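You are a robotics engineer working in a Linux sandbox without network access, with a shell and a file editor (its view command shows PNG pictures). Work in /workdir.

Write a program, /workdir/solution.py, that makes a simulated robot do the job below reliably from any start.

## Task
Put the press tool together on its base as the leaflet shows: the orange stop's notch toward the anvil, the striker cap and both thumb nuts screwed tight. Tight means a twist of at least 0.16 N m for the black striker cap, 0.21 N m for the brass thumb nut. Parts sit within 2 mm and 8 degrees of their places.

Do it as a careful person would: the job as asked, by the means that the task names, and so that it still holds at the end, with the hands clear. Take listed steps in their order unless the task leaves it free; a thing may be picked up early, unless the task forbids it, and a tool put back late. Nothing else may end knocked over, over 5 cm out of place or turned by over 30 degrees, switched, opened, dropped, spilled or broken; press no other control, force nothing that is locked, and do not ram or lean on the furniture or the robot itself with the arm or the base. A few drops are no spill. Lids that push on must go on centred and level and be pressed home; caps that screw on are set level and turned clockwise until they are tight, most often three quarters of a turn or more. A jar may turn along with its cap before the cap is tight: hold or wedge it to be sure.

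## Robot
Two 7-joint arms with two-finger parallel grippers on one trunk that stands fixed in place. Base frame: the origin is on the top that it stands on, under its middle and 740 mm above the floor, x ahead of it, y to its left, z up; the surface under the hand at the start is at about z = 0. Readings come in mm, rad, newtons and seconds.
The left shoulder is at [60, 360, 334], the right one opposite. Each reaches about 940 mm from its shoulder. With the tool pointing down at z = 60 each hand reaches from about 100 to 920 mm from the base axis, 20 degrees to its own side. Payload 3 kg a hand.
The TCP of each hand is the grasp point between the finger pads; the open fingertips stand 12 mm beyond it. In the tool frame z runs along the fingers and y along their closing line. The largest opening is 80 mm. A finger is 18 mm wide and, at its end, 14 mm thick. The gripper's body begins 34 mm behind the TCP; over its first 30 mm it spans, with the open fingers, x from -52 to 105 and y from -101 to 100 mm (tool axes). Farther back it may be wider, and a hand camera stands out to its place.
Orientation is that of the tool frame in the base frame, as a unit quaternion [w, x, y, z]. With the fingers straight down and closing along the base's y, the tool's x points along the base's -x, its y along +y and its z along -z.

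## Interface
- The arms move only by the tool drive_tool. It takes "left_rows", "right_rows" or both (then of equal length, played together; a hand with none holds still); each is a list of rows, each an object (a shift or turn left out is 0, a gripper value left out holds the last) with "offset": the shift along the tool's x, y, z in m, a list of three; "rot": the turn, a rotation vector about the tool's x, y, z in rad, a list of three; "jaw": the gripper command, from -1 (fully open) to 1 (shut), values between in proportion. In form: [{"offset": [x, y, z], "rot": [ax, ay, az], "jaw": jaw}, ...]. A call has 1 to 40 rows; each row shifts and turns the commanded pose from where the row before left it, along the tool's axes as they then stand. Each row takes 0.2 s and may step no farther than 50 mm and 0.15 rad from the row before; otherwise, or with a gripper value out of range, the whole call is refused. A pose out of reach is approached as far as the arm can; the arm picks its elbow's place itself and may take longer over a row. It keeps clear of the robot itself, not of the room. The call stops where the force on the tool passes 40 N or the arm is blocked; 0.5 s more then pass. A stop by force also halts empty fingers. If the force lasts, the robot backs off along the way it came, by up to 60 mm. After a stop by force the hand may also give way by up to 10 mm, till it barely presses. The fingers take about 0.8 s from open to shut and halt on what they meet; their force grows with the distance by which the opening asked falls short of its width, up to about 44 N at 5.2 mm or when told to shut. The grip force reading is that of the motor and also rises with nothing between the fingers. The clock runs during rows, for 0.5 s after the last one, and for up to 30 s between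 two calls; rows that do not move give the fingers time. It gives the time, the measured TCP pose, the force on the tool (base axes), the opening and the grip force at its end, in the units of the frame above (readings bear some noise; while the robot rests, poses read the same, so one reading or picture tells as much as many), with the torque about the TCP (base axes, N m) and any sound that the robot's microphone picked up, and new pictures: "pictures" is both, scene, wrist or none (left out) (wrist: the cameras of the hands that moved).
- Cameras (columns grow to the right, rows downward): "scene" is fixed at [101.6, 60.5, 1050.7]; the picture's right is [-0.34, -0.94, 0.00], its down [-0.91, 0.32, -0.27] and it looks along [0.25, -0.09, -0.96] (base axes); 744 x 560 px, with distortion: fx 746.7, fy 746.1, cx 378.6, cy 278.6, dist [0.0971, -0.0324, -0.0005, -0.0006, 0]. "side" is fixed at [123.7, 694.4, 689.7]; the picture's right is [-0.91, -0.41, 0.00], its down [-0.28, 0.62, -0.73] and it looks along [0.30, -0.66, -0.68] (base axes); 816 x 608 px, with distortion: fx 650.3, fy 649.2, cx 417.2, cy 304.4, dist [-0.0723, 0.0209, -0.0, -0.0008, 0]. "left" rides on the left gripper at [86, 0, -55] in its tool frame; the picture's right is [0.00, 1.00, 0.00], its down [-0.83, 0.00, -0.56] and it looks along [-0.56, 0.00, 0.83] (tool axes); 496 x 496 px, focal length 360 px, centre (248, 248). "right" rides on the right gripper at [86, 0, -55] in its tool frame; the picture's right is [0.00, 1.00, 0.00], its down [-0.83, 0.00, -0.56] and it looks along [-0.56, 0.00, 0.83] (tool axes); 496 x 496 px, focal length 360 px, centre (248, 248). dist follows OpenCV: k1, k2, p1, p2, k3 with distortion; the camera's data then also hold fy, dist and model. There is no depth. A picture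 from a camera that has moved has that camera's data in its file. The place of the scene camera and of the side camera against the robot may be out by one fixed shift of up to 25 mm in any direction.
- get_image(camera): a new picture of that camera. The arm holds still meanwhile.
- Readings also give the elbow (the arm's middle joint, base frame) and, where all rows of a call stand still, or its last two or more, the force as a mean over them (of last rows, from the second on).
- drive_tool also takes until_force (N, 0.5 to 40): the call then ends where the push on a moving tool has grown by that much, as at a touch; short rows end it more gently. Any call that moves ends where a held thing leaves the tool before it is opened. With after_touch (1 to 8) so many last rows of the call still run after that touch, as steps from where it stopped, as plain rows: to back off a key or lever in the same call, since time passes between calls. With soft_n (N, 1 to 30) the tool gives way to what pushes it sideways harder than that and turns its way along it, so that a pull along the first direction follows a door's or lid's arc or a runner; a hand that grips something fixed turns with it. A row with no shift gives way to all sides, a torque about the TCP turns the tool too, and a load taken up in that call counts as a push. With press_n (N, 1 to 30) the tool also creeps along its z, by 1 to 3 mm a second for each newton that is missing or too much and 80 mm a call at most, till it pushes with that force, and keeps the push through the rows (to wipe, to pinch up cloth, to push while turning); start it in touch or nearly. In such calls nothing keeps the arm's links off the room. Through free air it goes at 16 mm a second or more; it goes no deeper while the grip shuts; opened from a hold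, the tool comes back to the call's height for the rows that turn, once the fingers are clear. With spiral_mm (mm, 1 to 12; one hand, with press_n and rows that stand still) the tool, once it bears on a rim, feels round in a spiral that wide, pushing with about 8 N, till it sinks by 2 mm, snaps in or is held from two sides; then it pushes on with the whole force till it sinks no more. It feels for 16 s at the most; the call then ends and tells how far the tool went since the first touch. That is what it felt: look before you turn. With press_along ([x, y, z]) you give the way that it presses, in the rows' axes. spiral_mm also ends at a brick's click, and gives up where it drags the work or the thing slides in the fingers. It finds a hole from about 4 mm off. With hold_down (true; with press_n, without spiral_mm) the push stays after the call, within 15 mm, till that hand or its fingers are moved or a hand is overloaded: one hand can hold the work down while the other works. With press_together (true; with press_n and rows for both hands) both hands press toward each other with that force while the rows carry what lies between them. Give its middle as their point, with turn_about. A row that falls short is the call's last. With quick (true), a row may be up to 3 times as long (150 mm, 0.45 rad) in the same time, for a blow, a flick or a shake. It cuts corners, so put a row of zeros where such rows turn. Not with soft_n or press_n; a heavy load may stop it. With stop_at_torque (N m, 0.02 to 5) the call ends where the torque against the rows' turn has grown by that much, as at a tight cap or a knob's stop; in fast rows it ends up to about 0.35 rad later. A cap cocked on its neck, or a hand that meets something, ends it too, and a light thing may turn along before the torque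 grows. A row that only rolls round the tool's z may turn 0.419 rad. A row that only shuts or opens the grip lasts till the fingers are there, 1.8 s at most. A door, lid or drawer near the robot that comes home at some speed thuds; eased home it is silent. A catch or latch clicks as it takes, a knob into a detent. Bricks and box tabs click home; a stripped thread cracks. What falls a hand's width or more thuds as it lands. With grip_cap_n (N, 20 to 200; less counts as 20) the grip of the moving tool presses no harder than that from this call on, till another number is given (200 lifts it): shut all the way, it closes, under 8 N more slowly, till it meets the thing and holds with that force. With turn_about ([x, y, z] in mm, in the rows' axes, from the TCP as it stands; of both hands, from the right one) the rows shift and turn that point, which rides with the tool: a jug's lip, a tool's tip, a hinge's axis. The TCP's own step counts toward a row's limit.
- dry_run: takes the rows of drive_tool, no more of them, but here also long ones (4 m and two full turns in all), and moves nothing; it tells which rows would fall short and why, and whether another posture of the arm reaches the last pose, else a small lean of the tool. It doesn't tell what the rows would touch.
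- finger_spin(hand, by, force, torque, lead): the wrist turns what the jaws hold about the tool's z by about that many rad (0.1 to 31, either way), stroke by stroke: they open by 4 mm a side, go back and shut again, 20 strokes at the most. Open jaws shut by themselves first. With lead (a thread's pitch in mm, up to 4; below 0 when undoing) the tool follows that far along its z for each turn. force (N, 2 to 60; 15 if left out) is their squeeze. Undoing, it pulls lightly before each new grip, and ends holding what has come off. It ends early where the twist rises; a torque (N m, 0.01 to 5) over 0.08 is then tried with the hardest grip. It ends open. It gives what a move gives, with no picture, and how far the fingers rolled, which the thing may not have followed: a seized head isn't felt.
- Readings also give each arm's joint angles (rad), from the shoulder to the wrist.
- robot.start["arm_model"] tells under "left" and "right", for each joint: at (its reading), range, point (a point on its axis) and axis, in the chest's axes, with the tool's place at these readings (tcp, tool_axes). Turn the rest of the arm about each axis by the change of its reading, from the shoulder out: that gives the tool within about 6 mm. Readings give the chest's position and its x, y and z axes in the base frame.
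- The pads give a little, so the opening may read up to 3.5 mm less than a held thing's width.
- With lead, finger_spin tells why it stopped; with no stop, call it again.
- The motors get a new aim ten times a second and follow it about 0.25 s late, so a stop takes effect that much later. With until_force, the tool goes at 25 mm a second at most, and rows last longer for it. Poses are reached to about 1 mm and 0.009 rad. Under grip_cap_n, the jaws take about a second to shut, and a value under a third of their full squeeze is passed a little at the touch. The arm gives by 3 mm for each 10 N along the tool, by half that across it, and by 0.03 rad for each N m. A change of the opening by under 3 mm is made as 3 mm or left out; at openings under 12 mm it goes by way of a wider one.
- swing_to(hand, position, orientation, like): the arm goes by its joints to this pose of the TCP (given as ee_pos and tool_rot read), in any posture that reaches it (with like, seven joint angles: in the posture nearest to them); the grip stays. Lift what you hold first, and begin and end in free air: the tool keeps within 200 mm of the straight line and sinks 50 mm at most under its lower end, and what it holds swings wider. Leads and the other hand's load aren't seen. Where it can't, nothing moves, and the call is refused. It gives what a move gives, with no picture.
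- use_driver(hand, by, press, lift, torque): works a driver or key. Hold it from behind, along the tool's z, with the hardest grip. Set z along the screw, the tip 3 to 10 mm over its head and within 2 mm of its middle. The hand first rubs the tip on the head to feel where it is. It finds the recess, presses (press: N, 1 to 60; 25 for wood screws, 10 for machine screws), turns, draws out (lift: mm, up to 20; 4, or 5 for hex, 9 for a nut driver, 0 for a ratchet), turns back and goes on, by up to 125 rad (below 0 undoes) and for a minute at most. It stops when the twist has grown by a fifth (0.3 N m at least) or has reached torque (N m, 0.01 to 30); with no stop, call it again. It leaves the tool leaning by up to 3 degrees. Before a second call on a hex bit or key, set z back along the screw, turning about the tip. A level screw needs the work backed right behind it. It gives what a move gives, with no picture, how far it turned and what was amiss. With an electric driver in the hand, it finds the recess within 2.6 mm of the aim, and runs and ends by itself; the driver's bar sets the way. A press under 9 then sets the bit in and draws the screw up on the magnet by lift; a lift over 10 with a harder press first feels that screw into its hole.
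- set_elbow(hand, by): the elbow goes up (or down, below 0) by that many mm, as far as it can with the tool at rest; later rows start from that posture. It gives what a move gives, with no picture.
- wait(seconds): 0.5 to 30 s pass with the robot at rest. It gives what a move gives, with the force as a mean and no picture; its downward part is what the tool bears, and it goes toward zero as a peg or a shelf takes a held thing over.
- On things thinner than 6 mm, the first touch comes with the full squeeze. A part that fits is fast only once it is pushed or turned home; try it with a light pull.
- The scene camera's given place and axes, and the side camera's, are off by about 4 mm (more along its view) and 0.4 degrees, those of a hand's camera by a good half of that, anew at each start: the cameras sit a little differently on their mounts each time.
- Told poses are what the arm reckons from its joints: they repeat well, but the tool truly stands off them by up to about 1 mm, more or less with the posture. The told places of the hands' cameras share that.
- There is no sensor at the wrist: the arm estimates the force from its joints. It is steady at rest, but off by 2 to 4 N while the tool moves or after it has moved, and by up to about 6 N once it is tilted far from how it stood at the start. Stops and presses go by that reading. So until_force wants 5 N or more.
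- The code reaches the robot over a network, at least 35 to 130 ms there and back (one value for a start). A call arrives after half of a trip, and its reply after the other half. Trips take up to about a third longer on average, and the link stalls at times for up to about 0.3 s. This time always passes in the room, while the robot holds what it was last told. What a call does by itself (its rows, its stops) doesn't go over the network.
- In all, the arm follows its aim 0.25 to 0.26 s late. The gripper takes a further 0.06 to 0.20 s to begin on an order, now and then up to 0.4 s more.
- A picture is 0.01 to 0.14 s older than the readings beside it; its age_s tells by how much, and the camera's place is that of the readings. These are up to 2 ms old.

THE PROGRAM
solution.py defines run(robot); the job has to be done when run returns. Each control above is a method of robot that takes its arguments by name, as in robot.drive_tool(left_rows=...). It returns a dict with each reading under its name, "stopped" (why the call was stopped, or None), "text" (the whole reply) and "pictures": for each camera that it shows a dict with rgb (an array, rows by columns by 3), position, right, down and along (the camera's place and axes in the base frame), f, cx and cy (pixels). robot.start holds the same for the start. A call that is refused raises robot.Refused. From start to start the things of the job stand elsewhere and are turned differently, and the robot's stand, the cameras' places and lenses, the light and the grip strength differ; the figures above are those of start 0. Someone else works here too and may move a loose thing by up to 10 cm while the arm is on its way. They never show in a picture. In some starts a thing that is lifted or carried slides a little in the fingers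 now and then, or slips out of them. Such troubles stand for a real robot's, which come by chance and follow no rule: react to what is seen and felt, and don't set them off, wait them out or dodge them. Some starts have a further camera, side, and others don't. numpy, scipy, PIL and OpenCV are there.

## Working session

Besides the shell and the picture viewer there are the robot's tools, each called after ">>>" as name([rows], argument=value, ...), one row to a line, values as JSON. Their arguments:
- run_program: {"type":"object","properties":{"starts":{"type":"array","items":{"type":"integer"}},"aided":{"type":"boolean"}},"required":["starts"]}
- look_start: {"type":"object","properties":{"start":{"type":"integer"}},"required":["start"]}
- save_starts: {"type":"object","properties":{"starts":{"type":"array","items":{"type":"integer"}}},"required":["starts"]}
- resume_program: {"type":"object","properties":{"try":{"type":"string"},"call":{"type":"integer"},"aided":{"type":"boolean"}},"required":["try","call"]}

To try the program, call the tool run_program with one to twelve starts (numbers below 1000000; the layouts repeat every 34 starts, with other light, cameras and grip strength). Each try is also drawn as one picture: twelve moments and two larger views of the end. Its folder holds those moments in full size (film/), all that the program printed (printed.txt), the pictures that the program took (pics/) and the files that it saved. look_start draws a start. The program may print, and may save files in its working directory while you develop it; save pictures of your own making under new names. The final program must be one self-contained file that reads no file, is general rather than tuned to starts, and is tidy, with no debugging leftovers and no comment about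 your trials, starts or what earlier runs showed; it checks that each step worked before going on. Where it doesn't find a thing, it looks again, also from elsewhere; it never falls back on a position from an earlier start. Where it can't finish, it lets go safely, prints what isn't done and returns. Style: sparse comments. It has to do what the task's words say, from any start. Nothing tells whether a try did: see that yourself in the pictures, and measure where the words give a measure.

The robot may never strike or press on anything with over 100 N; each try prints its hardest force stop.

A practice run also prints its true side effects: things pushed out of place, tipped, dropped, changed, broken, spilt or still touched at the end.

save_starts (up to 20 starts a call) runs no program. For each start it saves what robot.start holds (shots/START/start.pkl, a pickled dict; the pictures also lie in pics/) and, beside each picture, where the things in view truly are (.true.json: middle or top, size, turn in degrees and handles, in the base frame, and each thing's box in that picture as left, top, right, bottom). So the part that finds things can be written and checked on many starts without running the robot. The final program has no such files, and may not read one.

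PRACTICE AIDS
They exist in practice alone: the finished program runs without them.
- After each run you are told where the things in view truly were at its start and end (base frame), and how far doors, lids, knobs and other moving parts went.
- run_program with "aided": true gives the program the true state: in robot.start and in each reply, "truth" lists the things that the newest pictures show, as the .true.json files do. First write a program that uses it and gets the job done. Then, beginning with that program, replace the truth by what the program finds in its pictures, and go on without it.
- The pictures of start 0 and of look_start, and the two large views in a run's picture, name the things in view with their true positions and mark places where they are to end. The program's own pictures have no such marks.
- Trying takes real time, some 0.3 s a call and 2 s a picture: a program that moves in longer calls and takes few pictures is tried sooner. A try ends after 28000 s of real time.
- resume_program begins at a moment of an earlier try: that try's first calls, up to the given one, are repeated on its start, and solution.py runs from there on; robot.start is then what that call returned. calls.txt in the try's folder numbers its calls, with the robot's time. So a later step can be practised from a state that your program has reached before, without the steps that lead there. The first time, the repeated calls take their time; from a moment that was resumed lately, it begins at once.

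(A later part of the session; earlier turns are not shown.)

```bash
cd /workdir && cat src/50_find.py
```

```text
# ---------------------------------------------------------------- finding things

def ramp(values, zero, one):
    return np.clip((values - zero) / (one - zero), 0, 1)


# Tints rate a colour from 0 to 1; r, b and light are log ratios, all 0 for the table's green.
def green(r, b, light):
    return ramp(np.hypot(r, b), 0.085, 0.045) * ramp(light, -1.1, -0.8)


def steel(r, b, light):
    return ramp(r + b, 0.08, 0.15) * ramp(np.hypot(r - 0.12, b - 0.11), 0.2, 0.12) * ramp(light, -0.75, -0.5)


def brass(r, b, light):
    return ramp(-b - 1.3 * r + 0.5 * np.maximum(light, 0), 0.0, 0.15) * ramp(-b, 0.08, 0.2) * ramp(r, 0.58, 0.46)


def orange(r, b, light):
    return ramp(r + 0.5 * np.maximum(light, 0), 0.45, 0.55) * ramp(b / np.maximum(r, 0.1), -0.45, -0.7)


def red(r, b, light):
    return ramp(r, 0.5, 0.8) * ramp(b / np.maximum(r, 0.1), -0.5, -0.3)


def blue(r, b, light):
    return ramp(b - r, 0.15, 0.35)


def black(r, b, light):
    dark = np.maximum(ramp(light, -0.7, -0.95), ramp(light, -0.2, -0.45) * ramp(b, 0.06, 0.1))
    return dark * ramp(np.hypot(r - 0.05, b - 0.1), 0.3, 0.2)


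def wood(r, b, light):
    return ramp(np.hypot(r - 0.35, b + 0.19), 0.22, 0.13)


def paper(r, b, light):
    return (1 - green(r, b, light)) * ramp(light, -0.8, -0.5)


class Look:
    """How a kind of thing shows from above: its tint, the part that bears it and the height of that."""

    def __init__(self, tint, level, face=None, foot=0.0):
        self.tint, self.level, self.face, self.foot = tint, level, face, foot

    def unlike_surroundings(self, *colour):
        return np.maximum(self.tint(*colour), 0.4 * (1 - green(*colour)))


LOOKS = {
    "leaflet": Look(paper, 0, Shape([Solid(210, 55, 0, -1, 0, y=55)])),
    "base": Look(steel, 24, Shape([Solid(85, 52, 6, 22, 24)])),
    "plate": Look(red, 13, foot=8), "stripper": Look(steel, 8, foot=14), "stop": Look(orange, 11),
    "rack": Look(wood, 7), "block": Look(wood, 19), "anvil": Look(brass, 15), "nut": Look(brass, 13),
    "cap": Look(black, 15), "collar": Look(black, 18), "spring": Look(blue, 22),
    "punch": Look(steel, 67, Shape([drum(9.9, 66, 67)])), "dowel": Look(steel, 34, Shape([drum(3.9, 33, 34)])),
}
SLABS = ("base", "plate", "stripper", "block", "rack")
FALLEN_LOOKS = {"punch": Look(steel, 9, Shape([Solid(33, 7, 2, 0, 9)])), "dowel": Look(steel, 4, Shape([Solid(17, 4, 2, 0, 4)]))}


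class Patch:
    """A level rectangle of square cells on which pictures are laid; rows run along y."""

    def __init__(self, low, high, step):
        self.low, self.step = np.array(low[:2], float), step
        self.size = tuple(int(n) + 1 for n in (np.array(high[:2]) - self.low) / step)
        self.x, self.y = (self.low[i] + step * np.arange(self.size[i]) for i in (0, 1))

    def lay(self, picture, image, z):
        scale = image.shape[1] / picture.size[0]
        lens = np.diag([picture.focal * scale] * 2 + [1.0])
        lens[:2, 2] = (picture.centre + 0.5) * scale - 0.5
        cells = np.c_[self.step * np.eye(3)[:, :2], np.r_[self.low, z] - picture.place.pos]
        return cv2.warpPerspective(image.astype(np.float32), lens @ picture.place.rot.T @ cells, self.size,
                                   flags=cv2.INTER_LINEAR | cv2.WARP_INVERSE_MAP)

    def fuse(self, pictures, tints, z):
        """Whether any picture shows each cell, and the means of tints over those that do."""
        sums = np.zeros((1 + len(tints),) + self.size[::-1], np.float32)
        for picture in pictures:
            rows, columns = np.nonzero(self.lay(picture, picture.open, z) > 0.9)
            away = (self.x[columns] - picture.place.pos[0]) ** 2 + (self.y[rows] - picture.place.pos[1]) ** 2
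            share = (1e5 / (away + picture.place.pos[2] ** 2)) ** 2
            colour = self.lay(picture, picture.colours, z)[rows, columns].T
            sums[:, rows, columns] += [share] + [share * tint(*colour) for tint in tints]
        seen = sums[0] > 0.01
        return seen, *(seen * sums[1:] / np.maximum(sums[0], 0.01))


def candidates(kind, pictures, low, high, count, look=None):
    """Poses within a rectangle where the kind's tint fills its outline and ends there, best first."""
    look = look or LOOKS[kind]
    face = look.face or SHAPES[kind]
    step = max(face.radius / (25 if kind == "rack" else 14), min(face.solids[0].half[1] / 4, 3.0))
    margin = face.radius + 5 * step
    patch = Patch(np.subtract(low, margin), np.add(high, margin), step)
    _, like, unlike = patch.fuse(pictures, [look.tint, look.unlike_surroundings], look.foot + look.level)
    line = np.arange(-int(margin / step), int(margin / step) + 1) * step
    cells = np.dstack(np.meshgrid(line, line) + (np.full((len(line),) * 2, look.level - 0.5),))
    yaws = [0.0] if face.round else -np.pi / 2 + np.arange(-5, 6) * 0.07 if kind == "leaflet" else np.arange(0, np.pi, 0.105)
    size = [fft.next_fast_len(n, real=True) for n in like.shape]
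    spectra = fft.rfft2(np.float32([like, -unlike]), size)
    scores = []
    for yaw in yaws:
        away = face.distance(cells @ rot_z(yaw))[::-1, ::-1]
        kernels = np.float32([mask / mask.sum() for mask in (away < 0, (away > step) & (away < 3.5 * step))])
        score = fft.irfft2((spectra * fft.rfft2(kernels, size)).sum(0), size)
        scores.append(np.roll(score, -(len(line) // 2), (0, 1))[:like.shape[0], :like.shape[1]])
    best, which = np.max(scores, 0), np.argmax(scores, 0)
    best *= (patch.x > low[0]) & (patch.x < high[0]) & (patch.y[:, None] > low[1]) & (patch.y[:, None] < high[1])
    found, least = [], max(0.08, 0.25 * best.max())
    while len(found) < count and best.max() > least:
        row, column = np.unravel_index(best.argmax(), best.shape)
        found.append(flat_pose(patch.x[column], patch.y[row], look.foot, yaws[which[row, column]]))
        best[np.hypot(patch.x - patch.x[column], patch.y[:, None] - patch.y[row]) < max(0.8 * face.radius, 24)] = 0
    return found


def tint_shares(kind, pose, pictures):
    """How much of the kind's tint lies within its outline, how little of it looks like bare table
    round it, and how many whole views of it that rests on."""
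    look, shape = LOOKS[kind], SHAPES[kind]
    face = look.face if look.face and pose.tilt < 0.7 else shape
    inverse, size = pose.inverse(), np.hypot(face.radius, face.height / 2) + 8
    within, around, views = [[]], [[]], 0.0
    for picture in pictures:
        eye = picture.place.pos
        points = pose(np.mean([s.centre for s in face.solids], 0)) + grid(size, size / 16, picture.place.rot.T[:2])
        shown = picture.shows(points + 0.3 * size * unit(eye - points))
        if shown.any():
            inner, close, near = (face.hides(inverse(2 * points - eye), inverse(eye), grow) for grow in (-0.4, 2, 8))
            colour = sample(picture.colours, picture.project(points))
            within.append(look.tint(*colour[inner & shown].T))
            around.append(look.unlike_surroundings(*colour[near & ~close & shown].T))
            views += (inner & shown).sum() / max(inner.sum(), 1)
    return *(values.sum() / max(len(values), 1) for values in map(np.concatenate, (within, around))), views


class Sighting(Thing):
    """A thing fitted to pictures from a guess of its pose, with a score from 0 to 1.

    The guess is first slid by up to `spread` along the given axes, level ones if there are none.
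    """

    def __init__(self, kind, guess, pictures, spread=8.0, free=None, axes=np.eye(3)[:2], pivot=None):
        shape = SHAPES[kind]
        views = sorted(((len(p.edges_of(shape, guess)[0]) / np.linalg.norm(p.place.pos - guess.pos) ** 2, p)
                        for p in pictures), key=lambda view: -view[0])
        pictures = [p for worth, p in views[:3] if worth >= 0.1 * views[0][0]]
        fine = max(pictures[0].mm_per_pixel(guess(shape.height * UP)), 0.2)
        guess = slide(shape, guess, pictures, grid(spread, max(1.5 * fine, spread / 12 * (len(axes) > 1)), axes))
        reaches = (np.clip(spread / fine, 8, 16), 8) * int(shows_yaw(shape, guess)) + (5, 3, 2.5)
        self.fit = Fit(shape, guess, pictures, on_table(shape, guess) if free is None else free, reaches, pivot)
        super().__init__(kind, self.fit.pose, 1.0 + 1.5 * fine)
        self.cover = self.fit.count / max(len(shape.edges(self.pose.inverse()(pictures[0].place.pos))[0]), 1)
        self.tinted, self.crowded, _ = tint_shares(kind, self.pose, pictures)
        self.score = self.fit.share * ramp(self.tinted - 0.7 * self.crowded, 0, 0.5) * ramp(self.cover, 0, 0.6)
        self.merit = self.score * (self.fit.share * self.fit.count) ** 0.5


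def plate_sighting(kind, guess, pictures, spread):
    """The best fit of a plate that lies level on the rack or the table, or else aslant with an edge on the table."""
    slab = SHAPES[kind].solids[0]
    top, foot = guess(slab.z1 * UP), slab.outline(8.0)[0]
    sight = min((p.place.pos - top for p in pictures), key=np.linalg.norm)

    def laid(rot, z):
        pose = Pose(top - rot @ (slab.z1 * UP), rot)
        return pose.moved((z - pose(foot)[:, 2].min()) * sight / sight[2])

    tries = [Sighting(kind, laid(rot_z(guess.yaw), z), pictures, spread) for z in (RACK_TOP, 0)]
    for roll, pitch in itertools.product((-0.3, 0, 0.3), (-0.13, 0, 0.13)) if max(t.score for t in tries) < 0.8 else ():
        start = laid(rot_z(guess.yaw) @ rot_y(pitch) @ rot_x(roll), 0 if roll or pitch else 6)
        slant = Sighting(kind, start, pictures, spread, freedoms(15 * np.eye(3), 0.3 * np.eye(3)))
        lowest = slant.pose(foot)[:, 2].min()
        slant.pose = slant.pose.moved(max(-lowest, 0) * sight / sight[2])
        slant.score *= (0.9 if kind == "plate" else 0.8) * (0.8 + 0.2 * ramp(abs(lowest), 8, 3))
        tries.append(slant)
    return max(tries, key=lambda t: t.score)


def held_sighting(load, picture):
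    """The best fit of a part in the fingers, which can only have slid or pivoted between the pads."""
    across, closing, along = picture.tool.rot.T
    pivot = load.pose.inverse().pos

    def fitted(guess, give):
        return Sighting(load.kind, guess, [picture], 0.0, freedoms([give * across, 4 * along], [0.05 * closing]), pivot=pivot)

    seen = fitted(picture.tool @ load.pose, 0.7)
    if seen.fit.share < (0.85 if load.shape.radius > 50 else 0.45):
        shifts = grid(11, 0.5, [across * (1 if load.shape.round else 3), along])
        guesses = (slide(load.shape, picture.tool @ Pose(rot=rot_y(turn)) @ load.pose, [picture], shifts)
                   for turn in np.arange(-5, 6) * 0.14)
        moved = max((fitted(guess, 2.0) for guess in guesses), key=lambda t: t.fit.share * ramp(t.tinted, 0, 0.5))
        if moved.fit.share > seen.fit.share + 0.15:
            return moved
    return seen


def best_sighting(kind, guess, pictures):
    """The best fit near a guess, over the ways in which the kind may lie there."""
    if kind == "leaflet":
        return Sighting(kind, guess @ Pose(rot=rot_x(LEAFLET_LEAN)), pictures, 35.0)
    if kind in ("plate", "stripper"):
        return plate_sighting(kind, guess, pictures, 10.0)
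    turns = (0, np.pi) if kind in ("base", "stop", "block") else (0,)
    tries = [Sighting(kind, guess @ flat_pose(0, 0, 0, turn), pictures) for turn in turns]
    if kind == "stop" and max(t.score for t in tries) < 0.6:
        tries += [Sighting(kind, guess @ flat_pose(0, 0, 0, turn + off), pictures, 20.0)
                  for turn in turns for off in (-0.25, 0, 0.25)]
    return max(tries, key=lambda t: t.score)


def any_way_up(kind, point, picture, things):
    """Fits of a part seen toward a point: the best for each lie on each level top along that line of sight."""
    shape, eye = SHAPES[kind], picture.place.pos
    sight = (point - eye) / (point - eye)[2]
    tops = [(t, t.pose(t.shape.solids[0].z1 * UP)[2]) for t in things if t.kind in SLABS]
    tries = []
    for rest in (resting(kind, rot) for rot in LIES[kind]):
        under = eye - sight * (eye - rest(shape.height / 2 * UP))[2]
        spots = [under * (1, 1, 0) + z * sight for z in [0.0] + [z for _, z in tops]]
        for spot in spots[:1] + [spot for spot, (t, _) in zip(spots[1:], tops) if t.distance(spot) < 3 - t.doubt]:
            yaws = np.arange(24 if shows_yaw(shape, rest) else 1) * np.pi / 12
            guesses = [slide(shape, flat_pose(*spot, yaw) @ rest, [picture], grid(9, 1.3)) for yaw in yaws]
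            guesses.sort(key=lambda pose: -np.tanh(picture.edge_strength(*picture.edges_of(shape, pose)[1:]) / 0.04).sum())
            tries += sorted((Sighting(kind, pose, [picture], 2.0) for pose in guesses[:6]), key=lambda t: -t.merit)[:3]
    return tries


def fallen_sightings(kind, picture, low, high, things):
    """Fits of a part, lying in any way, wherever a picture shows its tint within a rectangle; best first."""
    looks = [table[kind] for table in (LOOKS, FALLEN_LOOKS) if kind in table]
    open_view = picture.without(*(t for t in things if t.kind not in SLABS or LOOKS[t.kind].tint is looks[0].tint))
    tries = []
    for look in looks:
        for pose in candidates(kind, [open_view], low, high, 2, look):
            near = [t for t in things if t.kind != "clutter" and t.distance(pose.pos) < 200]
            tries += any_way_up(kind, pose(look.level * UP), picture.without(*near), near)
    return sorted(tries, key=lambda t: -t.merit)


def dowels_in(block, pictures):
    tries = [Sighting("dowel", block.pose @ flat_pose(x, 0, 6), pictures, 3.0) for x in BLOCK_HOLES]
    return sorted((t for t in tries if t.tinted > 0.3), key=lambda t: -t.tinted)


STOCK = (("leaflet", "leaflet"), ("base",), ("plate",), ("stripper",), ("block",), ("rack",), ("stop",),
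         ("anvil", "nut", "nut"), ("cap", "collar", "collar"), ("spring", "spring"), ("punch",), ("dowel", "dowel"))


def shown_area(room, pictures):
    """The corners of the rectangle of table that the pictures show."""
    floor = np.concatenate([p.floor[p.open][:, :2] for p in pictures] + [np.zeros((0, 2))])
    return (np.maximum(floor.min(0, initial=1e3), (-50, room.right_wall)),
            np.minimum(floor.max(0, initial=-1e3), (room.back_wall, 720)))


def inventory(room, pictures, wanted):
    """Adds wanted things to the room, large ones first so that they explain what lies behind them."""
    low, high = shown_area(room, pictures)
    pictures = [p.without(*room.things) for p in pictures if (low < high).all()]
    for group in STOCK if pictures else ():
        count = sum(wanted[kind] for kind in set(group))
        seen = [best_sighting(kind, pose, pictures) for kind in set(group) - {"dowel"} if wanted[kind]
                for pose in candidates(kind, pictures, low, high, count + 2)]
        seen = sorted((s for s in seen if s.score > 0.35 and (s.kind == "leaflet" or room.wall_gap(s.middle) > 35)), key=lambda s: -s.score)
        if "dowel" in group and count:
            seen = [dowel for block in room.of("block") for dowel in dowels_in(block, pictures)]
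        found = []
        for thing in seen:
            if wanted[thing.kind] and all(np.linalg.norm(thing.middle - t.middle) > 20 for t in found):
                wanted[thing.kind] -= 1
                found.append(thing)
        room.things += found
        pictures = [p.without(*found) for p in pictures]


def leaflet_stand(leaflet):
    steps = [Solid(210, 100 - y / 2, 0, 0, (y - 4) * np.tan(LEAFLET_LEAN), y=100 + y / 2) for y in (35, 70, 105, 135)]
    return fixture(steps, flat_pose(*leaflet.pose.pos, leaflet.pose.yaw), 6.0)


def clutter(room, pictures):
    """Boxes round whatever else covers the table."""
    patch = Patch((120, room.right_wall + 25), (room.back_wall - 40, 720), 4.0)
    seen, bare = patch.fuse([p.without(*room.things) for p in pictures], [green], 15.0)
    covered = cv2.morphologyEx(np.uint8(seen & (bare < 0.15)), cv2.MORPH_OPEN, np.ones((6, 6)))
    boxes = map(cv2.minAreaRect, cv2.findContours(covered, cv2.RETR_EXTERNAL, cv2.CHAIN_APPROX_SIMPLE)[0])
    return [Thing("clutter", flat_pose(*(patch.low + patch.step * vec(*middle)), 0, np.radians(angle)), 4.0,
                  Shape([Solid(*(patch.step * vec(*size) / 2), 0, 0, 45)])) for middle, size, angle in boxes]


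def table_reach(pictures, axis, known):
    """How far beyond what is known the green top reaches, toward the back (axis 0) or the right (axis 1)."""
    patch = Patch(*(((known - 30, -1100), (900, 700)) if axis == 0 else ((0, known - 500), (680, known + 30))), 5.0)
    seen, value = patch.fuse(pictures, [green], 0.0)
    share = value.sum(axis) / np.maximum(seen.sum(axis), 25)
    places, share = (patch.x, share) if axis == 0 else (patch.y[::-1], share[::-1])
    ends = np.flatnonzero(share < (0.12, 0.3)[axis])
    return places[max(ends[0] - 1, 0)] if len(ends) else places[-1]


def sweep(rig, shift=0.0):
    """Pictures of the whole top from the hand cameras."""
    left, right = rig.hands
    count = int((400 - rig.room.right_wall) / 290)
    pictures = []
    for k, y in enumerate(np.linspace(rig.room.right_wall + 190, 310, count + 1) + shift):
        for x, bearing in ((170, np.pi), (490, 0))[::1 - 2 * (k % 2)]:
            pictures += rig.look_at(vec(x, y, 0), 440, bearing + shift / 200, [left if y > 60 else right])
    return pictures


def survey(rig):
    """Finds where the top ends, keeping high above whatever may stand on it; returns its pictures."""
    room, right = rig.room, rig.hands[1]
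    room.right_wall = min(room.right_wall, right.pose.pos[1] - 110)
    for hand in rig.hands:
        hand.picture(rig.robot.start["pictures"][hand.name])
        hand.shift(max(370 - hand.pose.pos[2], 0) * UP, gap=OPEN)
    room.things = [fixture([Solid(200, 1500, 0, 0, 290)], flat_pose(640, 0), 0),
                   fixture([Solid(500, 1500, 0, 0, 130)], flat_pose(300, 0), 0)]
    pictures = []
    for _ in range(4):
        known = room.right_wall
        pictures += rig.look_at(vec(380, known + 30, 0), 440, -np.pi / 2, [right])
        room.right_wall = min(known, table_reach(pictures, 1, known))
        if room.right_wall > known - 170:
            break
    pictures += sweep(rig)
    room.back_wall = max(room.back_wall, table_reach(pictures, 0, room.back_wall))
    room.things = []
    return pictures
```

```bash
cd /workdir && cat src/70_job.py
```

```text
# ---------------------------------------------------------------- the job

THREAD_LEAD = 1.5 / (2 * np.pi)


class Job:
    """Brings the parts to their seats one by one, looking before and after each move."""

    def __init__(self, rig):
        self.rig, self.room = rig, rig.room
        self.seats = leaflet_seats()
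        self.setbacks = collections.Counter()
        self.trail, self.mistaken = [], []

    # ---- knowing where things are

    @property
    def base(self):
        return self.room.of("base")[0]

    def seated(self):
        return [seat.part for seat in self.seats if seat.part]

    def loose(self, *kinds):
        return [t for t in self.room.things if t.kind in kinds and t not in self.seated()]

    def unaccounted(self):
        wanted = collections.Counter(kind for group in STOCK[1:] for kind in group)
        wanted.subtract(t.kind for t in self.room.things + [hand.load for hand in self.rig.hands] if t)
        return +wanted

    def missing(self):
        return set(self.unaccounted()) - {"rack"}

    def view(self, picture, thing):
        """A picture in which all else near the thing only hides it."""
        near = [t for t in self.room.things if t is not thing and t.kind != "clutter" and t.distance(thing.middle) < 220]
        return picture.without(*near)

    def gone(self, pictures):
        """The loose things that the pictures fail to show where they were."""
        things = self.loose("block", *GRIPS)
        shares = [tint_shares(t.kind, t.pose, [self.view(p, t) for p in pictures if p.inside(p.project(t.middle))]) for t in things]
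        return [t for t, (tinted, _, views) in zip(things, shares) if views > 0.6 and tinted < 0.2]

    def forget(self, *things):
        self.room.things = [t for t in self.room.things if t not in things]

    def take_stock(self):
        pictures = survey(self.rig)
        inventory(self.room, pictures, self.unaccounted() + collections.Counter(leaflet=2))
        for leaflet in self.room.of("leaflet"):
            leaflet.doubt = 12.0
            self.room.things.append(leaflet_stand(leaflet))
        self.room.things += clutter(self.room, pictures)
        for plate in self.loose("plate", "stripper"):
            self.inspect(plate)
        for shift in (0, 110, -110):
            if self.missing():
                self.search(sweep(self.rig, shift) if shift else pictures)
        if not self.room.of("base"):
            raise Trouble("the base was not found")
        self.base.doubt = 1.0

    def inspect(self, part):
        """Looks at a part from several sides, as one view hardly tells how it lies; forgets it if it isn't there."""
        turns = (0, 2.1, -2.1) if part.kind in FALLS else (1.57, -1.57)
        pictures = [p for turn in turns for p in self.rig.look_at(part.middle, 290, part.pose.yaw + turn)]
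        views = [self.view(p, part) for p in pictures]
        if not views:
            return
        if part.kind in FALLS:
            others, middle = [t for t in self.room.things if t is not part], part.middle[:2]
            tries = [t for p in pictures[:2] for t in fallen_sightings(part.kind, p, middle - 45, middle + 45, others)[:6]]
            seen = max((Sighting(part.kind, t.pose, views, 3.0) for t in [part] + tries), key=lambda t: t.merit)
        else:
            seen = plate_sighting(part.kind, part.pose, views, 8.0)
        if seen.score > 0.3:
            part.pose, part.doubt = seen.pose, 2.0
        elif seen.score < 0.2 or part.kind in FALLS:
            self.forget(part)
            self.mistaken.append(part)

    def search(self, pictures):
        """Looks for what is missing, also where only clutter was made out, and checks each find from close by."""
        for _ in range(4):
            boxes, mistakes = self.room.of("clutter"), len(self.mistaken)
            self.forget(*boxes, *self.gone(pictures))
            known, views = list(self.room.things), [p.without(*self.mistaken) for p in pictures]
            inventory(self.room, views, self.unaccounted())
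            self.room.things += [box for box in boxes if all(box.distance(t.middle) > 0 for t in self.loose(*GRIPS))]
            known += self.room.of("dowel")
            for kind in sorted(self.missing() & set(FALLS)):
                tries = [t for p in views for t in fallen_sightings(kind, p, *shown_area(self.room, [p]), self.room.things)]
                self.room.things += sorted((t for t in tries if t.score > 0.25), key=lambda t: -t.score)[:1]
            for part in self.loose(*GRIPS):
                if part not in known:
                    self.inspect(part)
            if len(self.mistaken) == mistakes:
                break

    def find_near(self, spot):
        """Looks for what is missing round the spot where it was last."""
        for distance, bearing in ((330, None), (400, 2.1), (400, -2.1)):
            self.search(self.rig.look_at(spot * (1, 1, 0), distance, bearing))
            if not self.missing():
                break

    def find_base(self, picture):
        """Refits the base, and with it all that is seated; False if it isn't where it was."""
        seen = Sighting("base", self.base.pose, [self.view(picture, self.base)], 5.0, on_table(self.base.shape, self.base.pose, 3.0))
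        if seen.fit.share > 0.45:
            self.move_base(seen.pose)
        return seen.fit.share > 0.45

    def move_base(self, pose):
        for part in self.seated():
            part.pose = pose @ self.base.pose.inverse() @ part.pose
        self.base.pose, self.base.doubt = pose, 1.0

    def relocate_base(self):
        mine = [self.base] + self.seated()
        for bearing in (None, 2.1, -2.1):
            pictures = [p.without(*(t for t in self.room.things if t not in mine))
                        for p in self.rig.look_at(self.base.pose.pos, 420, bearing)]
            tries = []
            for guess in candidates("base", pictures, self.base.pose.pos[:2] - 130, self.base.pose.pos[:2] + 130, 3):
                for pose in (guess, guess @ flat_pose(0, 0, 0, np.pi)):
                    stack = [Thing(seat.kind, pose @ seat.pose) for seat in self.seats if seat.part]
                    tries += [Sighting("base", pose, [p.without(*stack)], 12.0) for p in pictures]
            best = max(tries, key=lambda t: t.score, default=None)
            if best and best.score > 0.4:
                return self.move_base(best.pose)
        raise Trouble("the base was not found again")

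    def find_part(self, picture, part, closely=False):
        """Refits a loose part; False if it isn't there."""
        pictures = [self.view(picture, part)]
        if closely:
            free = freedoms(2 * np.eye(3), 0.03 * np.eye(3)) if part.slant > 0.02 else None
            seen = Sighting(part.kind, part.pose, pictures, 2.5, free)
        elif part.kind in ("plate", "stripper"):
            seen = plate_sighting(part.kind, part.pose, pictures, 8.0)
        else:
            seen = Sighting(part.kind, part.pose, pictures, 4.0 if part.kind == "dowel" else 7.0)
        if seen.score > 0.25:
            part.pose, part.doubt = seen.pose, 1.0
        return seen.score > 0.25

    def find_load(self, hand, picture):
        self.check_hold(hand)
        seen = held_sighting(hand.load, picture)
        if seen.fit.share > 0.45:
            hand.load.pose = picture.tool.inverse() @ seen.pose
        return seen.fit.share > 0.45

    def height_over_seat(self, pictures, seat, expected):
        """How far over its seat the part is seen, trying the expected height first; None if it isn't seen."""
        pictures = [self.view(p, seat.part) for p in pictures]
        home = self.base.pose @ seat.pose
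        free = freedoms(np.diag([0.7, 0.7, 2.0]), [] if seat.part.shape.round else 0.02 * np.eye(3))
        tries = [Sighting(seat.kind, home.moved(middle * UP), pictures, spread, free, [UP])
                 for middle, spread in ((expected, 2.0), (seat.depth / 2, seat.depth / 2 + 3))]
        best = tries[1] if tries[1].fit.share > tries[0].fit.share + 0.1 else tries[0]
        return (best.pose.pos - home.pos)[2] if best.fit.share > 0.35 and best.tinted > 0.3 else None

    # ---- picking and setting down

    def holder(self):
        return next((hand for hand in self.rig.hands if hand.load), None)

    def check_hold(self, hand):
        if not hand.holds(hand.load.width):
            raise Trouble(f"the {hand.load.kind} is not in the fingers")

    def best_pick(self, part, grips, onward, first=False):
        """The cheapest leg and grip for a part after which `onward(hand, load)` finds a leg too."""
        best, limit = None, np.inf
        options = [(grip.cost + 2.5 * self.setbacks[hand, grip], hand, grip) for grip in grips for hand in self.rig.hands]
        for cost, hand, grip in sorted(options, key=lambda o: o[0] + np.linalg.norm(o[1].arm.shoulder - part.pose.pos) / 1e4):
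            pick = cost + 2.5 < limit and plan_pick(self.rig, hand, part, grip, limit - cost - 1)
            later = pick and onward(hand, Load(part.kind, grip.tool.inverse(), grip))
            if later and cost + pick.cost + later.cost < limit:
                best, limit = (pick, grip, later), 0 if first else cost + pick.cost + later.cost
        return best

    def direct_pick(self, part, seat):
        return self.best_pick(part, grips_for(part), lambda hand, load: plan_place(self.rig, hand, load, self.base, seat, [part]))

    def rest_leg(self, hand, load, skip=()):
        """A leg to a free spot from which the part can go on to its seat."""
        seat = next(seat for seat in self.seats if seat.kind == load.kind and not seat.part)
        spare = None
        for spot in itertools.islice(free_spots(self.room, load.shape.radius, self.base.pose.pos, skip), 8):
            leg = plan_rest(self.rig, hand, load, spot, skip)
            if leg:
                spare, things = spare or leg, self.room.things
                self.forget(*skip)
                onward = self.direct_pick(Thing(load.kind, leg.part), seat)
                self.room.things = things
                if onward:
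                    return leg
        return spare

    def pick(self, part, leg, grip, later):
        """Takes a part up, unless a look shows that the plan no longer fits."""
        hand, planned = leg.hand, part.pose
        self.setbacks[hand, grip] += 1
        hand.set_jaws(leg.gap)
        self.rig.go(hand, leg.q, [later.q])
        picture = hand.picture()
        there = self.find_part(picture, part)
        shifted = [] if self.setbacks[part.kind, "shifted"] > 1 else self.gone([picture])
        if there and not shifted and np.all(np.less(planned.apart(part.pose), (7, 0.1))):
            poses = [part.pose @ planned.inverse() @ pose for pose in leg.poses]
            hand.must_move(*poses[:-1])
            stopped = hand.move(poses[-1], until_force=12)
            there = self.find_part(hand.picture(), part, closely=True)
            if there and not stopped:
                self.grasp(hand, part, grip, part.pose @ planned.inverse() @ leg.part)
            hand.move(*poses[-2::-1])
            if stopped:
                raise Trouble(f"the fingers did not get round the {part.kind}: {stopped}")
        self.setbacks[hand, grip] -= 1
        if hand.load:
            self.check_hold(hand)
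        elif shifted or not there:
            self.setbacks[part.kind, "shifted"] += 1
            self.forget(part, *shifted)
            self.find_near(part.pose.pos)

    def grasp(self, hand, part, grip, pose):
        hand.settle(pose @ grip.tool)
        held = grip.tool.inverse()
        off = hand.pose.inverse()(pose.pos) - held.pos
        hand.set_jaws(0)
        hand.load = Load(part.kind, held.moved(off * (1, 0, 1)), grip)
        self.forget(part)
        self.trail = [pose.pos]

    def release(self, hand, gap):
        part = Thing(hand.load.kind, hand.pose @ hand.load.pose, 1.0)
        hand.set_jaws(gap)
        hand.load = None
        self.room.things.append(part)
        return part

    def put_down(self, hand):
        leg = self.rest_leg(hand, hand.load)
        if not leg:
            raise Trouble(f"there is no place to put the {hand.load.kind} down")
        self.rig.go(hand, leg.q)
        self.trail.append(leg.part.pos)
        hand.must_move(*leg.poses[:-1])
        self.check_hold(hand)
        hand.move(leg.poses[-1], leg.poses[-1].moved(-(2 + 25 * abs(hand.load.grip.askew)) * UP), until_force=7)
        part = self.release(hand, leg.gap)
        part.pose = leg.part
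        hand.move(*leg.poses[-2::-1])
        self.inspect(part)

    def set_aside(self, part):
        """Moves a part to a free spot; False if no hand can take it."""
        grips = grips_for(part) + (ASKEW_GRIPS if part.kind == "plate" and part.slant > 0.1 else [])
        plan = self.best_pick(part, grips, lambda hand, load: self.rest_leg(hand, load, [part]), first=True)
        if plan:
            self.pick(part, *plan)
            if self.holder():
                self.put_down(self.holder())
        return bool(plan)

    def fetch(self, seat):
        """Takes up a part for the seat, or does what brings that nearer."""
        parts = sorted(self.loose(seat.kind), key=lambda t: np.linalg.norm(t.pose.pos - self.base.pose(seat.pose.pos)))
        if not parts:
            self.find_lost(seat.kind)
            if not self.loose(seat.kind):
                raise Hopeless(f"the {seat.kind} was not found")
            return
        for part in parts:
            ring = part.pose(part.shape.corners * (0.7, 0.7, 1))
            above = np.concatenate([ring + height * UP for height in (4, 12, 20)])
            cover = [t for t in self.loose("plate", "stripper") if t is not part and t.distance(above).min() < -t.doubt]
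            if cover and self.set_aside(cover[0]):
                return
            plan = self.direct_pick(part, seat)
            if plan:
                return self.pick(part, *plan)
        neighbours = [t for t in self.loose(*GRIPS) if t not in parts and t.distance(parts[0].middle) < 110]
        if not any(map(self.set_aside, parts + sorted(neighbours, key=lambda t: t.distance(parts[0].middle)))):
            self.forget(*parts)
            self.find_near(parts[0].pose.pos)
            raise Trouble(f"no hand can take the {seat.kind}")

    def find_lost(self, kind):
        """Looks for a part along the way that it was last carried, then all over the table."""
        self.mistaken = []
        for k, spot in enumerate(self.trail[:1] + self.trail[:3]):
            if kind in self.missing():
                self.search(self.rig.look_at(spot * (1, 1, 0), 400, 2.4 * k if k else None))
        for shift in (0, 110):
            if kind in self.missing():
                self.search(sweep(self.rig, shift))

    # ---- assembling

    def deliver(self, hand, seat):
        """Brings the held part over its seat and lets it in."""
        load, planned = hand.load, self.base.pose
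        leg = self.setbacks[load] < 2 and load.kind == seat.kind and not load.grip.askew and plan_place(self.rig, hand, load.as_planned(), self.base, seat)
        if not leg:
            return self.put_down(hand)
        self.setbacks[load] += 1
        self.trail.append(leg.part.pos)
        drop = (leg.poses[-1] @ load.as_planned().pose).pos[2] - leg.part.pos[2]
        self.setbacks[hand, load.grip] += 1
        self.rig.go(hand, leg.q)
        self.setbacks[hand, load.grip] -= 1
        picture = hand.picture()
        self.find_load(hand, picture)
        if not self.find_base(picture.without(Thing(load.kind, picture.tool @ load.pose))):
            return self.relocate_base()
        tool = self.base.pose @ planned.inverse() @ leg.part @ load.pose.inverse()
        hover, mouth = (tool.moved((seat.depth + height) * UP) for height in (HOVER, 4))
        hand.must_move(hover, mouth)
        aimed = load.pose
        self.find_load(hand, hand.picture())
        if np.any(np.greater(aimed.apart(load.pose), (2.5, 0.06))):
            hand.must_move(hover)
            raise Trouble(f"the {load.kind} slid in the fingers")
        hand.settle(mouth, aimed.pos)
        self.check_hold(hand)
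        if not self.insert(hand, tool.moved(drop * UP), to_touch=seat.torque or drop < 0.5):
            hand.move(Pose(hand.aim.pos * (1, 1, 0) + hover.pos[2] * UP, hand.aim.rot))
            raise Trouble(f"the {seat.kind} did not go in")
        self.check_hold(hand)
        seat.part = self.release(hand, leg.gap)
        seat.part.pose = (self.base.pose @ seat.pose).moved(seat.rest * UP)
        hand.move(hand.aim.moved(8 * UP), hover)
        self.confirm(seat, [hand.picture()])

    def insert(self, hand, goal, to_touch):
        """Lowers the load to a tool pose, feeling round for the hole if it catches on the way."""
        for attempt in range(4):
            left = hand.pose.pos[2] - goal.pos[2]
            hand.shift(-(left + 2.0 * to_touch) * UP, until_force=10)
            self.check_hold(hand)
            if hand.pose.pos[2] - goal.pos[2] < 2.5:
                return True
            before = hand.pose.pos[2]
            hand.drive([{}] * 3, press_n=12, spiral_mm=3, press_along=(-hand.pose.rot[2]).tolist())
            if hand.pose.pos[2] - goal.pos[2] < 2.5:
                return True
            if before - hand.pose.pos[2] < 1.5:
                break
        return False

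    def measure(self, seat, pictures, expected, tolerance):
        """How far a part is over its expected height, looking again from elsewhere if it seems off or isn't seen."""
        misses = []
        for turn in (0, -1.2, 1.9):
            if turn or not pictures:
                pictures = self.rig.look_at(seat.part.middle, 250, self.base.pose.yaw + (turn or -1.9))
            if pictures:
                self.find_base(pictures[0])
                height = self.height_over_seat(pictures, seat, expected)
                misses += [] if height is None else [height - expected]
            if misses and abs(misses[-1]) < tolerance:
                break
        return min(misses, key=abs, default=None)

    def confirm(self, seat, pictures):
        """Checks that a part is on its seat; if not, it counts as loose or as lost."""
        miss = self.measure(seat, pictures, seat.rest, 4.0)
        if miss is None or abs(miss) > 4.0:
            part, seat.part = seat.part, None
            print(f"the {seat.kind} is not on its seat; trying again")
            if miss is None:
                self.forget(part)
                self.find_lost(seat.kind)
            else:
                part.pose = part.pose.moved(miss * UP)

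    def tighten(self, seat):
        """Turns a cap or nut clockwise, stroke by stroke, until it bears more than the twist asked for."""
        leg, stroke_angle = plan_turn(self.rig, seat.part)
        hand, planned, width = leg.hand, self.base.pose, GRIPS[seat.kind][0].width
        hand.set_jaws(leg.gap)
        self.rig.go(hand, leg.q)
        if not self.find_base(hand.picture()):
            return self.relocate_base()
        hover, tool, _ = (self.base.pose @ planned.inverse() @ pose for pose in leg.poses)
        hand.must_move(hover, tool.moved(18 * UP))
        hand.must_move(tool, until_force=12)
        hand.settle(tool)
        rise, tight = (seat.part.pose.pos - self.base.pose(seat.pose.pos))[2], False
        for _ in range(int(60 / stroke_angle)):
            hand.set_jaws(0)
            if not hand.holds(width):
                break
            start = hand.aim
            met = hand.turn(stroke_angle, min(rise, THREAD_LEAD * stroke_angle), stop_at_torque=0.3)
            feed = min(rise, THREAD_LEAD * hand.aim.apart(start)[1])
            rise -= feed
            hand.set_jaws(leg.gap)
            hand.turn_back(start.moved(-feed * UP))
            if met or not feed:
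                tight = self.twist_borne(hand, seat.torque + 0.25, min(stroke_angle, 0.85), leg.gap) > seat.torque + 0.08
                if tight:
                    break
                hand.turn_back(start.moved(-feed * UP))
        hand.set_jaws(leg.gap)
        hand.shift((hover.pos - tool.pos)[2] * UP)
        miss = self.measure(seat, [hand.picture()], 0.0, 2.0)
        seat.part.pose = (self.base.pose @ seat.pose).moved(max(miss or 0, 0) * UP)
        seat.tight = tight and (miss or 0) < 2.0
        if not seat.tight:
            if miss is None:
                self.confirm(seat, [])
            raise Trouble(f"the {seat.kind} did not come tight")

    def twist_borne(self, hand, torque, angle, gap):
        """Grips a screwed part, turns it on by small steps up to a torque, and tells what it bore.

        The torque reading wanders with the wrist's angle, so the measure is its drop as the fingers open.
        """
        hand.turn(0.05, 0)
        idle = hand.read("torque")[2]
        hand.set_jaws(0)
        for _ in range(int(angle / 0.05) - 1):
            hand.turn(0.05, 0)
            if hand.read("torque")[2] - idle > torque:
                loaded = hand.read("torque")[2]
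                hand.set_jaws(gap)
                return loaded - hand.read("torque")[2]
        hand.set_jaws(gap)
        return 0.0

    def recover(self, seat):
        """Gets the hands out of a step that went wrong, and looks for what slipped from them."""
        self.rig.call("wait", seconds=1.0)
        for hand in self.rig.hands:
            load, spot = hand.load, hand.pose.pos
            for _ in range(2):
                if spot[2] > 150 or not hand.move(Pose(spot + 45 * UP, hand.aim.rot), until_force=20):
                    break
            if load and not hand.holds(load.width) and hand.gap > 5:
                load.width = hand.gap + 1.5
                self.setbacks[load] = 2
            elif load and not hand.holds(load.width):
                hand.load = None
                hand.set_jaws(OPEN)
                self.trail.insert(0, spot)
                home = (self.base.pose @ seat.pose).moved(seat.rest * UP)
                if load.kind == seat.kind and np.linalg.norm((Pose(spot, hand.pose.rot)(load.pose.pos) - home.pos)[:2]) < 15:
                    seat.part = Thing(load.kind, home)
                    self.room.things.append(seat.part)
                    self.confirm(seat, [])
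                else:
                    self.find_lost(load.kind)

    def fill(self, seat):
        """Works at a seat until its part is in place."""
        troubled = False
        for _ in range(24):
            try:
                if troubled:
                    troubled = False
                    self.recover(seat)
                if seat.done:
                    return
                if seat.part:
                    self.tighten(seat)
                elif self.holder():
                    self.deliver(self.holder(), seat)
                else:
                    self.fetch(seat)
            except (Trouble, ValueError) as trouble:
                print(f"{trouble}; trying again")
                troubled = True
        if not seat.done:
            raise Hopeless(f"the {seat.kind} could not be put in its place")

    def finish(self):
        """Leaves both hands empty and clear of the work."""
        for hand in self.rig.hands:
            with contextlib.suppress(Trouble, ValueError):
                if hand.load:
                    self.put_down(hand)
            if hand.load:
                hand.shift(-hand.pose.pos[2] * UP, until_force=7)
                self.release(hand, OPEN)
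                hand.shift(60 * UP)
            with contextlib.suppress(Trouble, ValueError):
                if hand.pose.pos[2] < 400:
                    any(self.rig.swing(hand, q) for q in PARKED)


def run(robot):
    job = Job(Rig(robot))
    try:
        job.take_stock()
        for seat in job.seats:
            job.fill(seat)
    except (Trouble, Hopeless, ValueError) as reason:
        print(f"Giving up: {reason}")
    job.finish()
    undone = [seat.kind for seat in job.seats if not seat.done]
    print("Not done: " + ", ".join(undone) if undone else "The press tool is together.")
```

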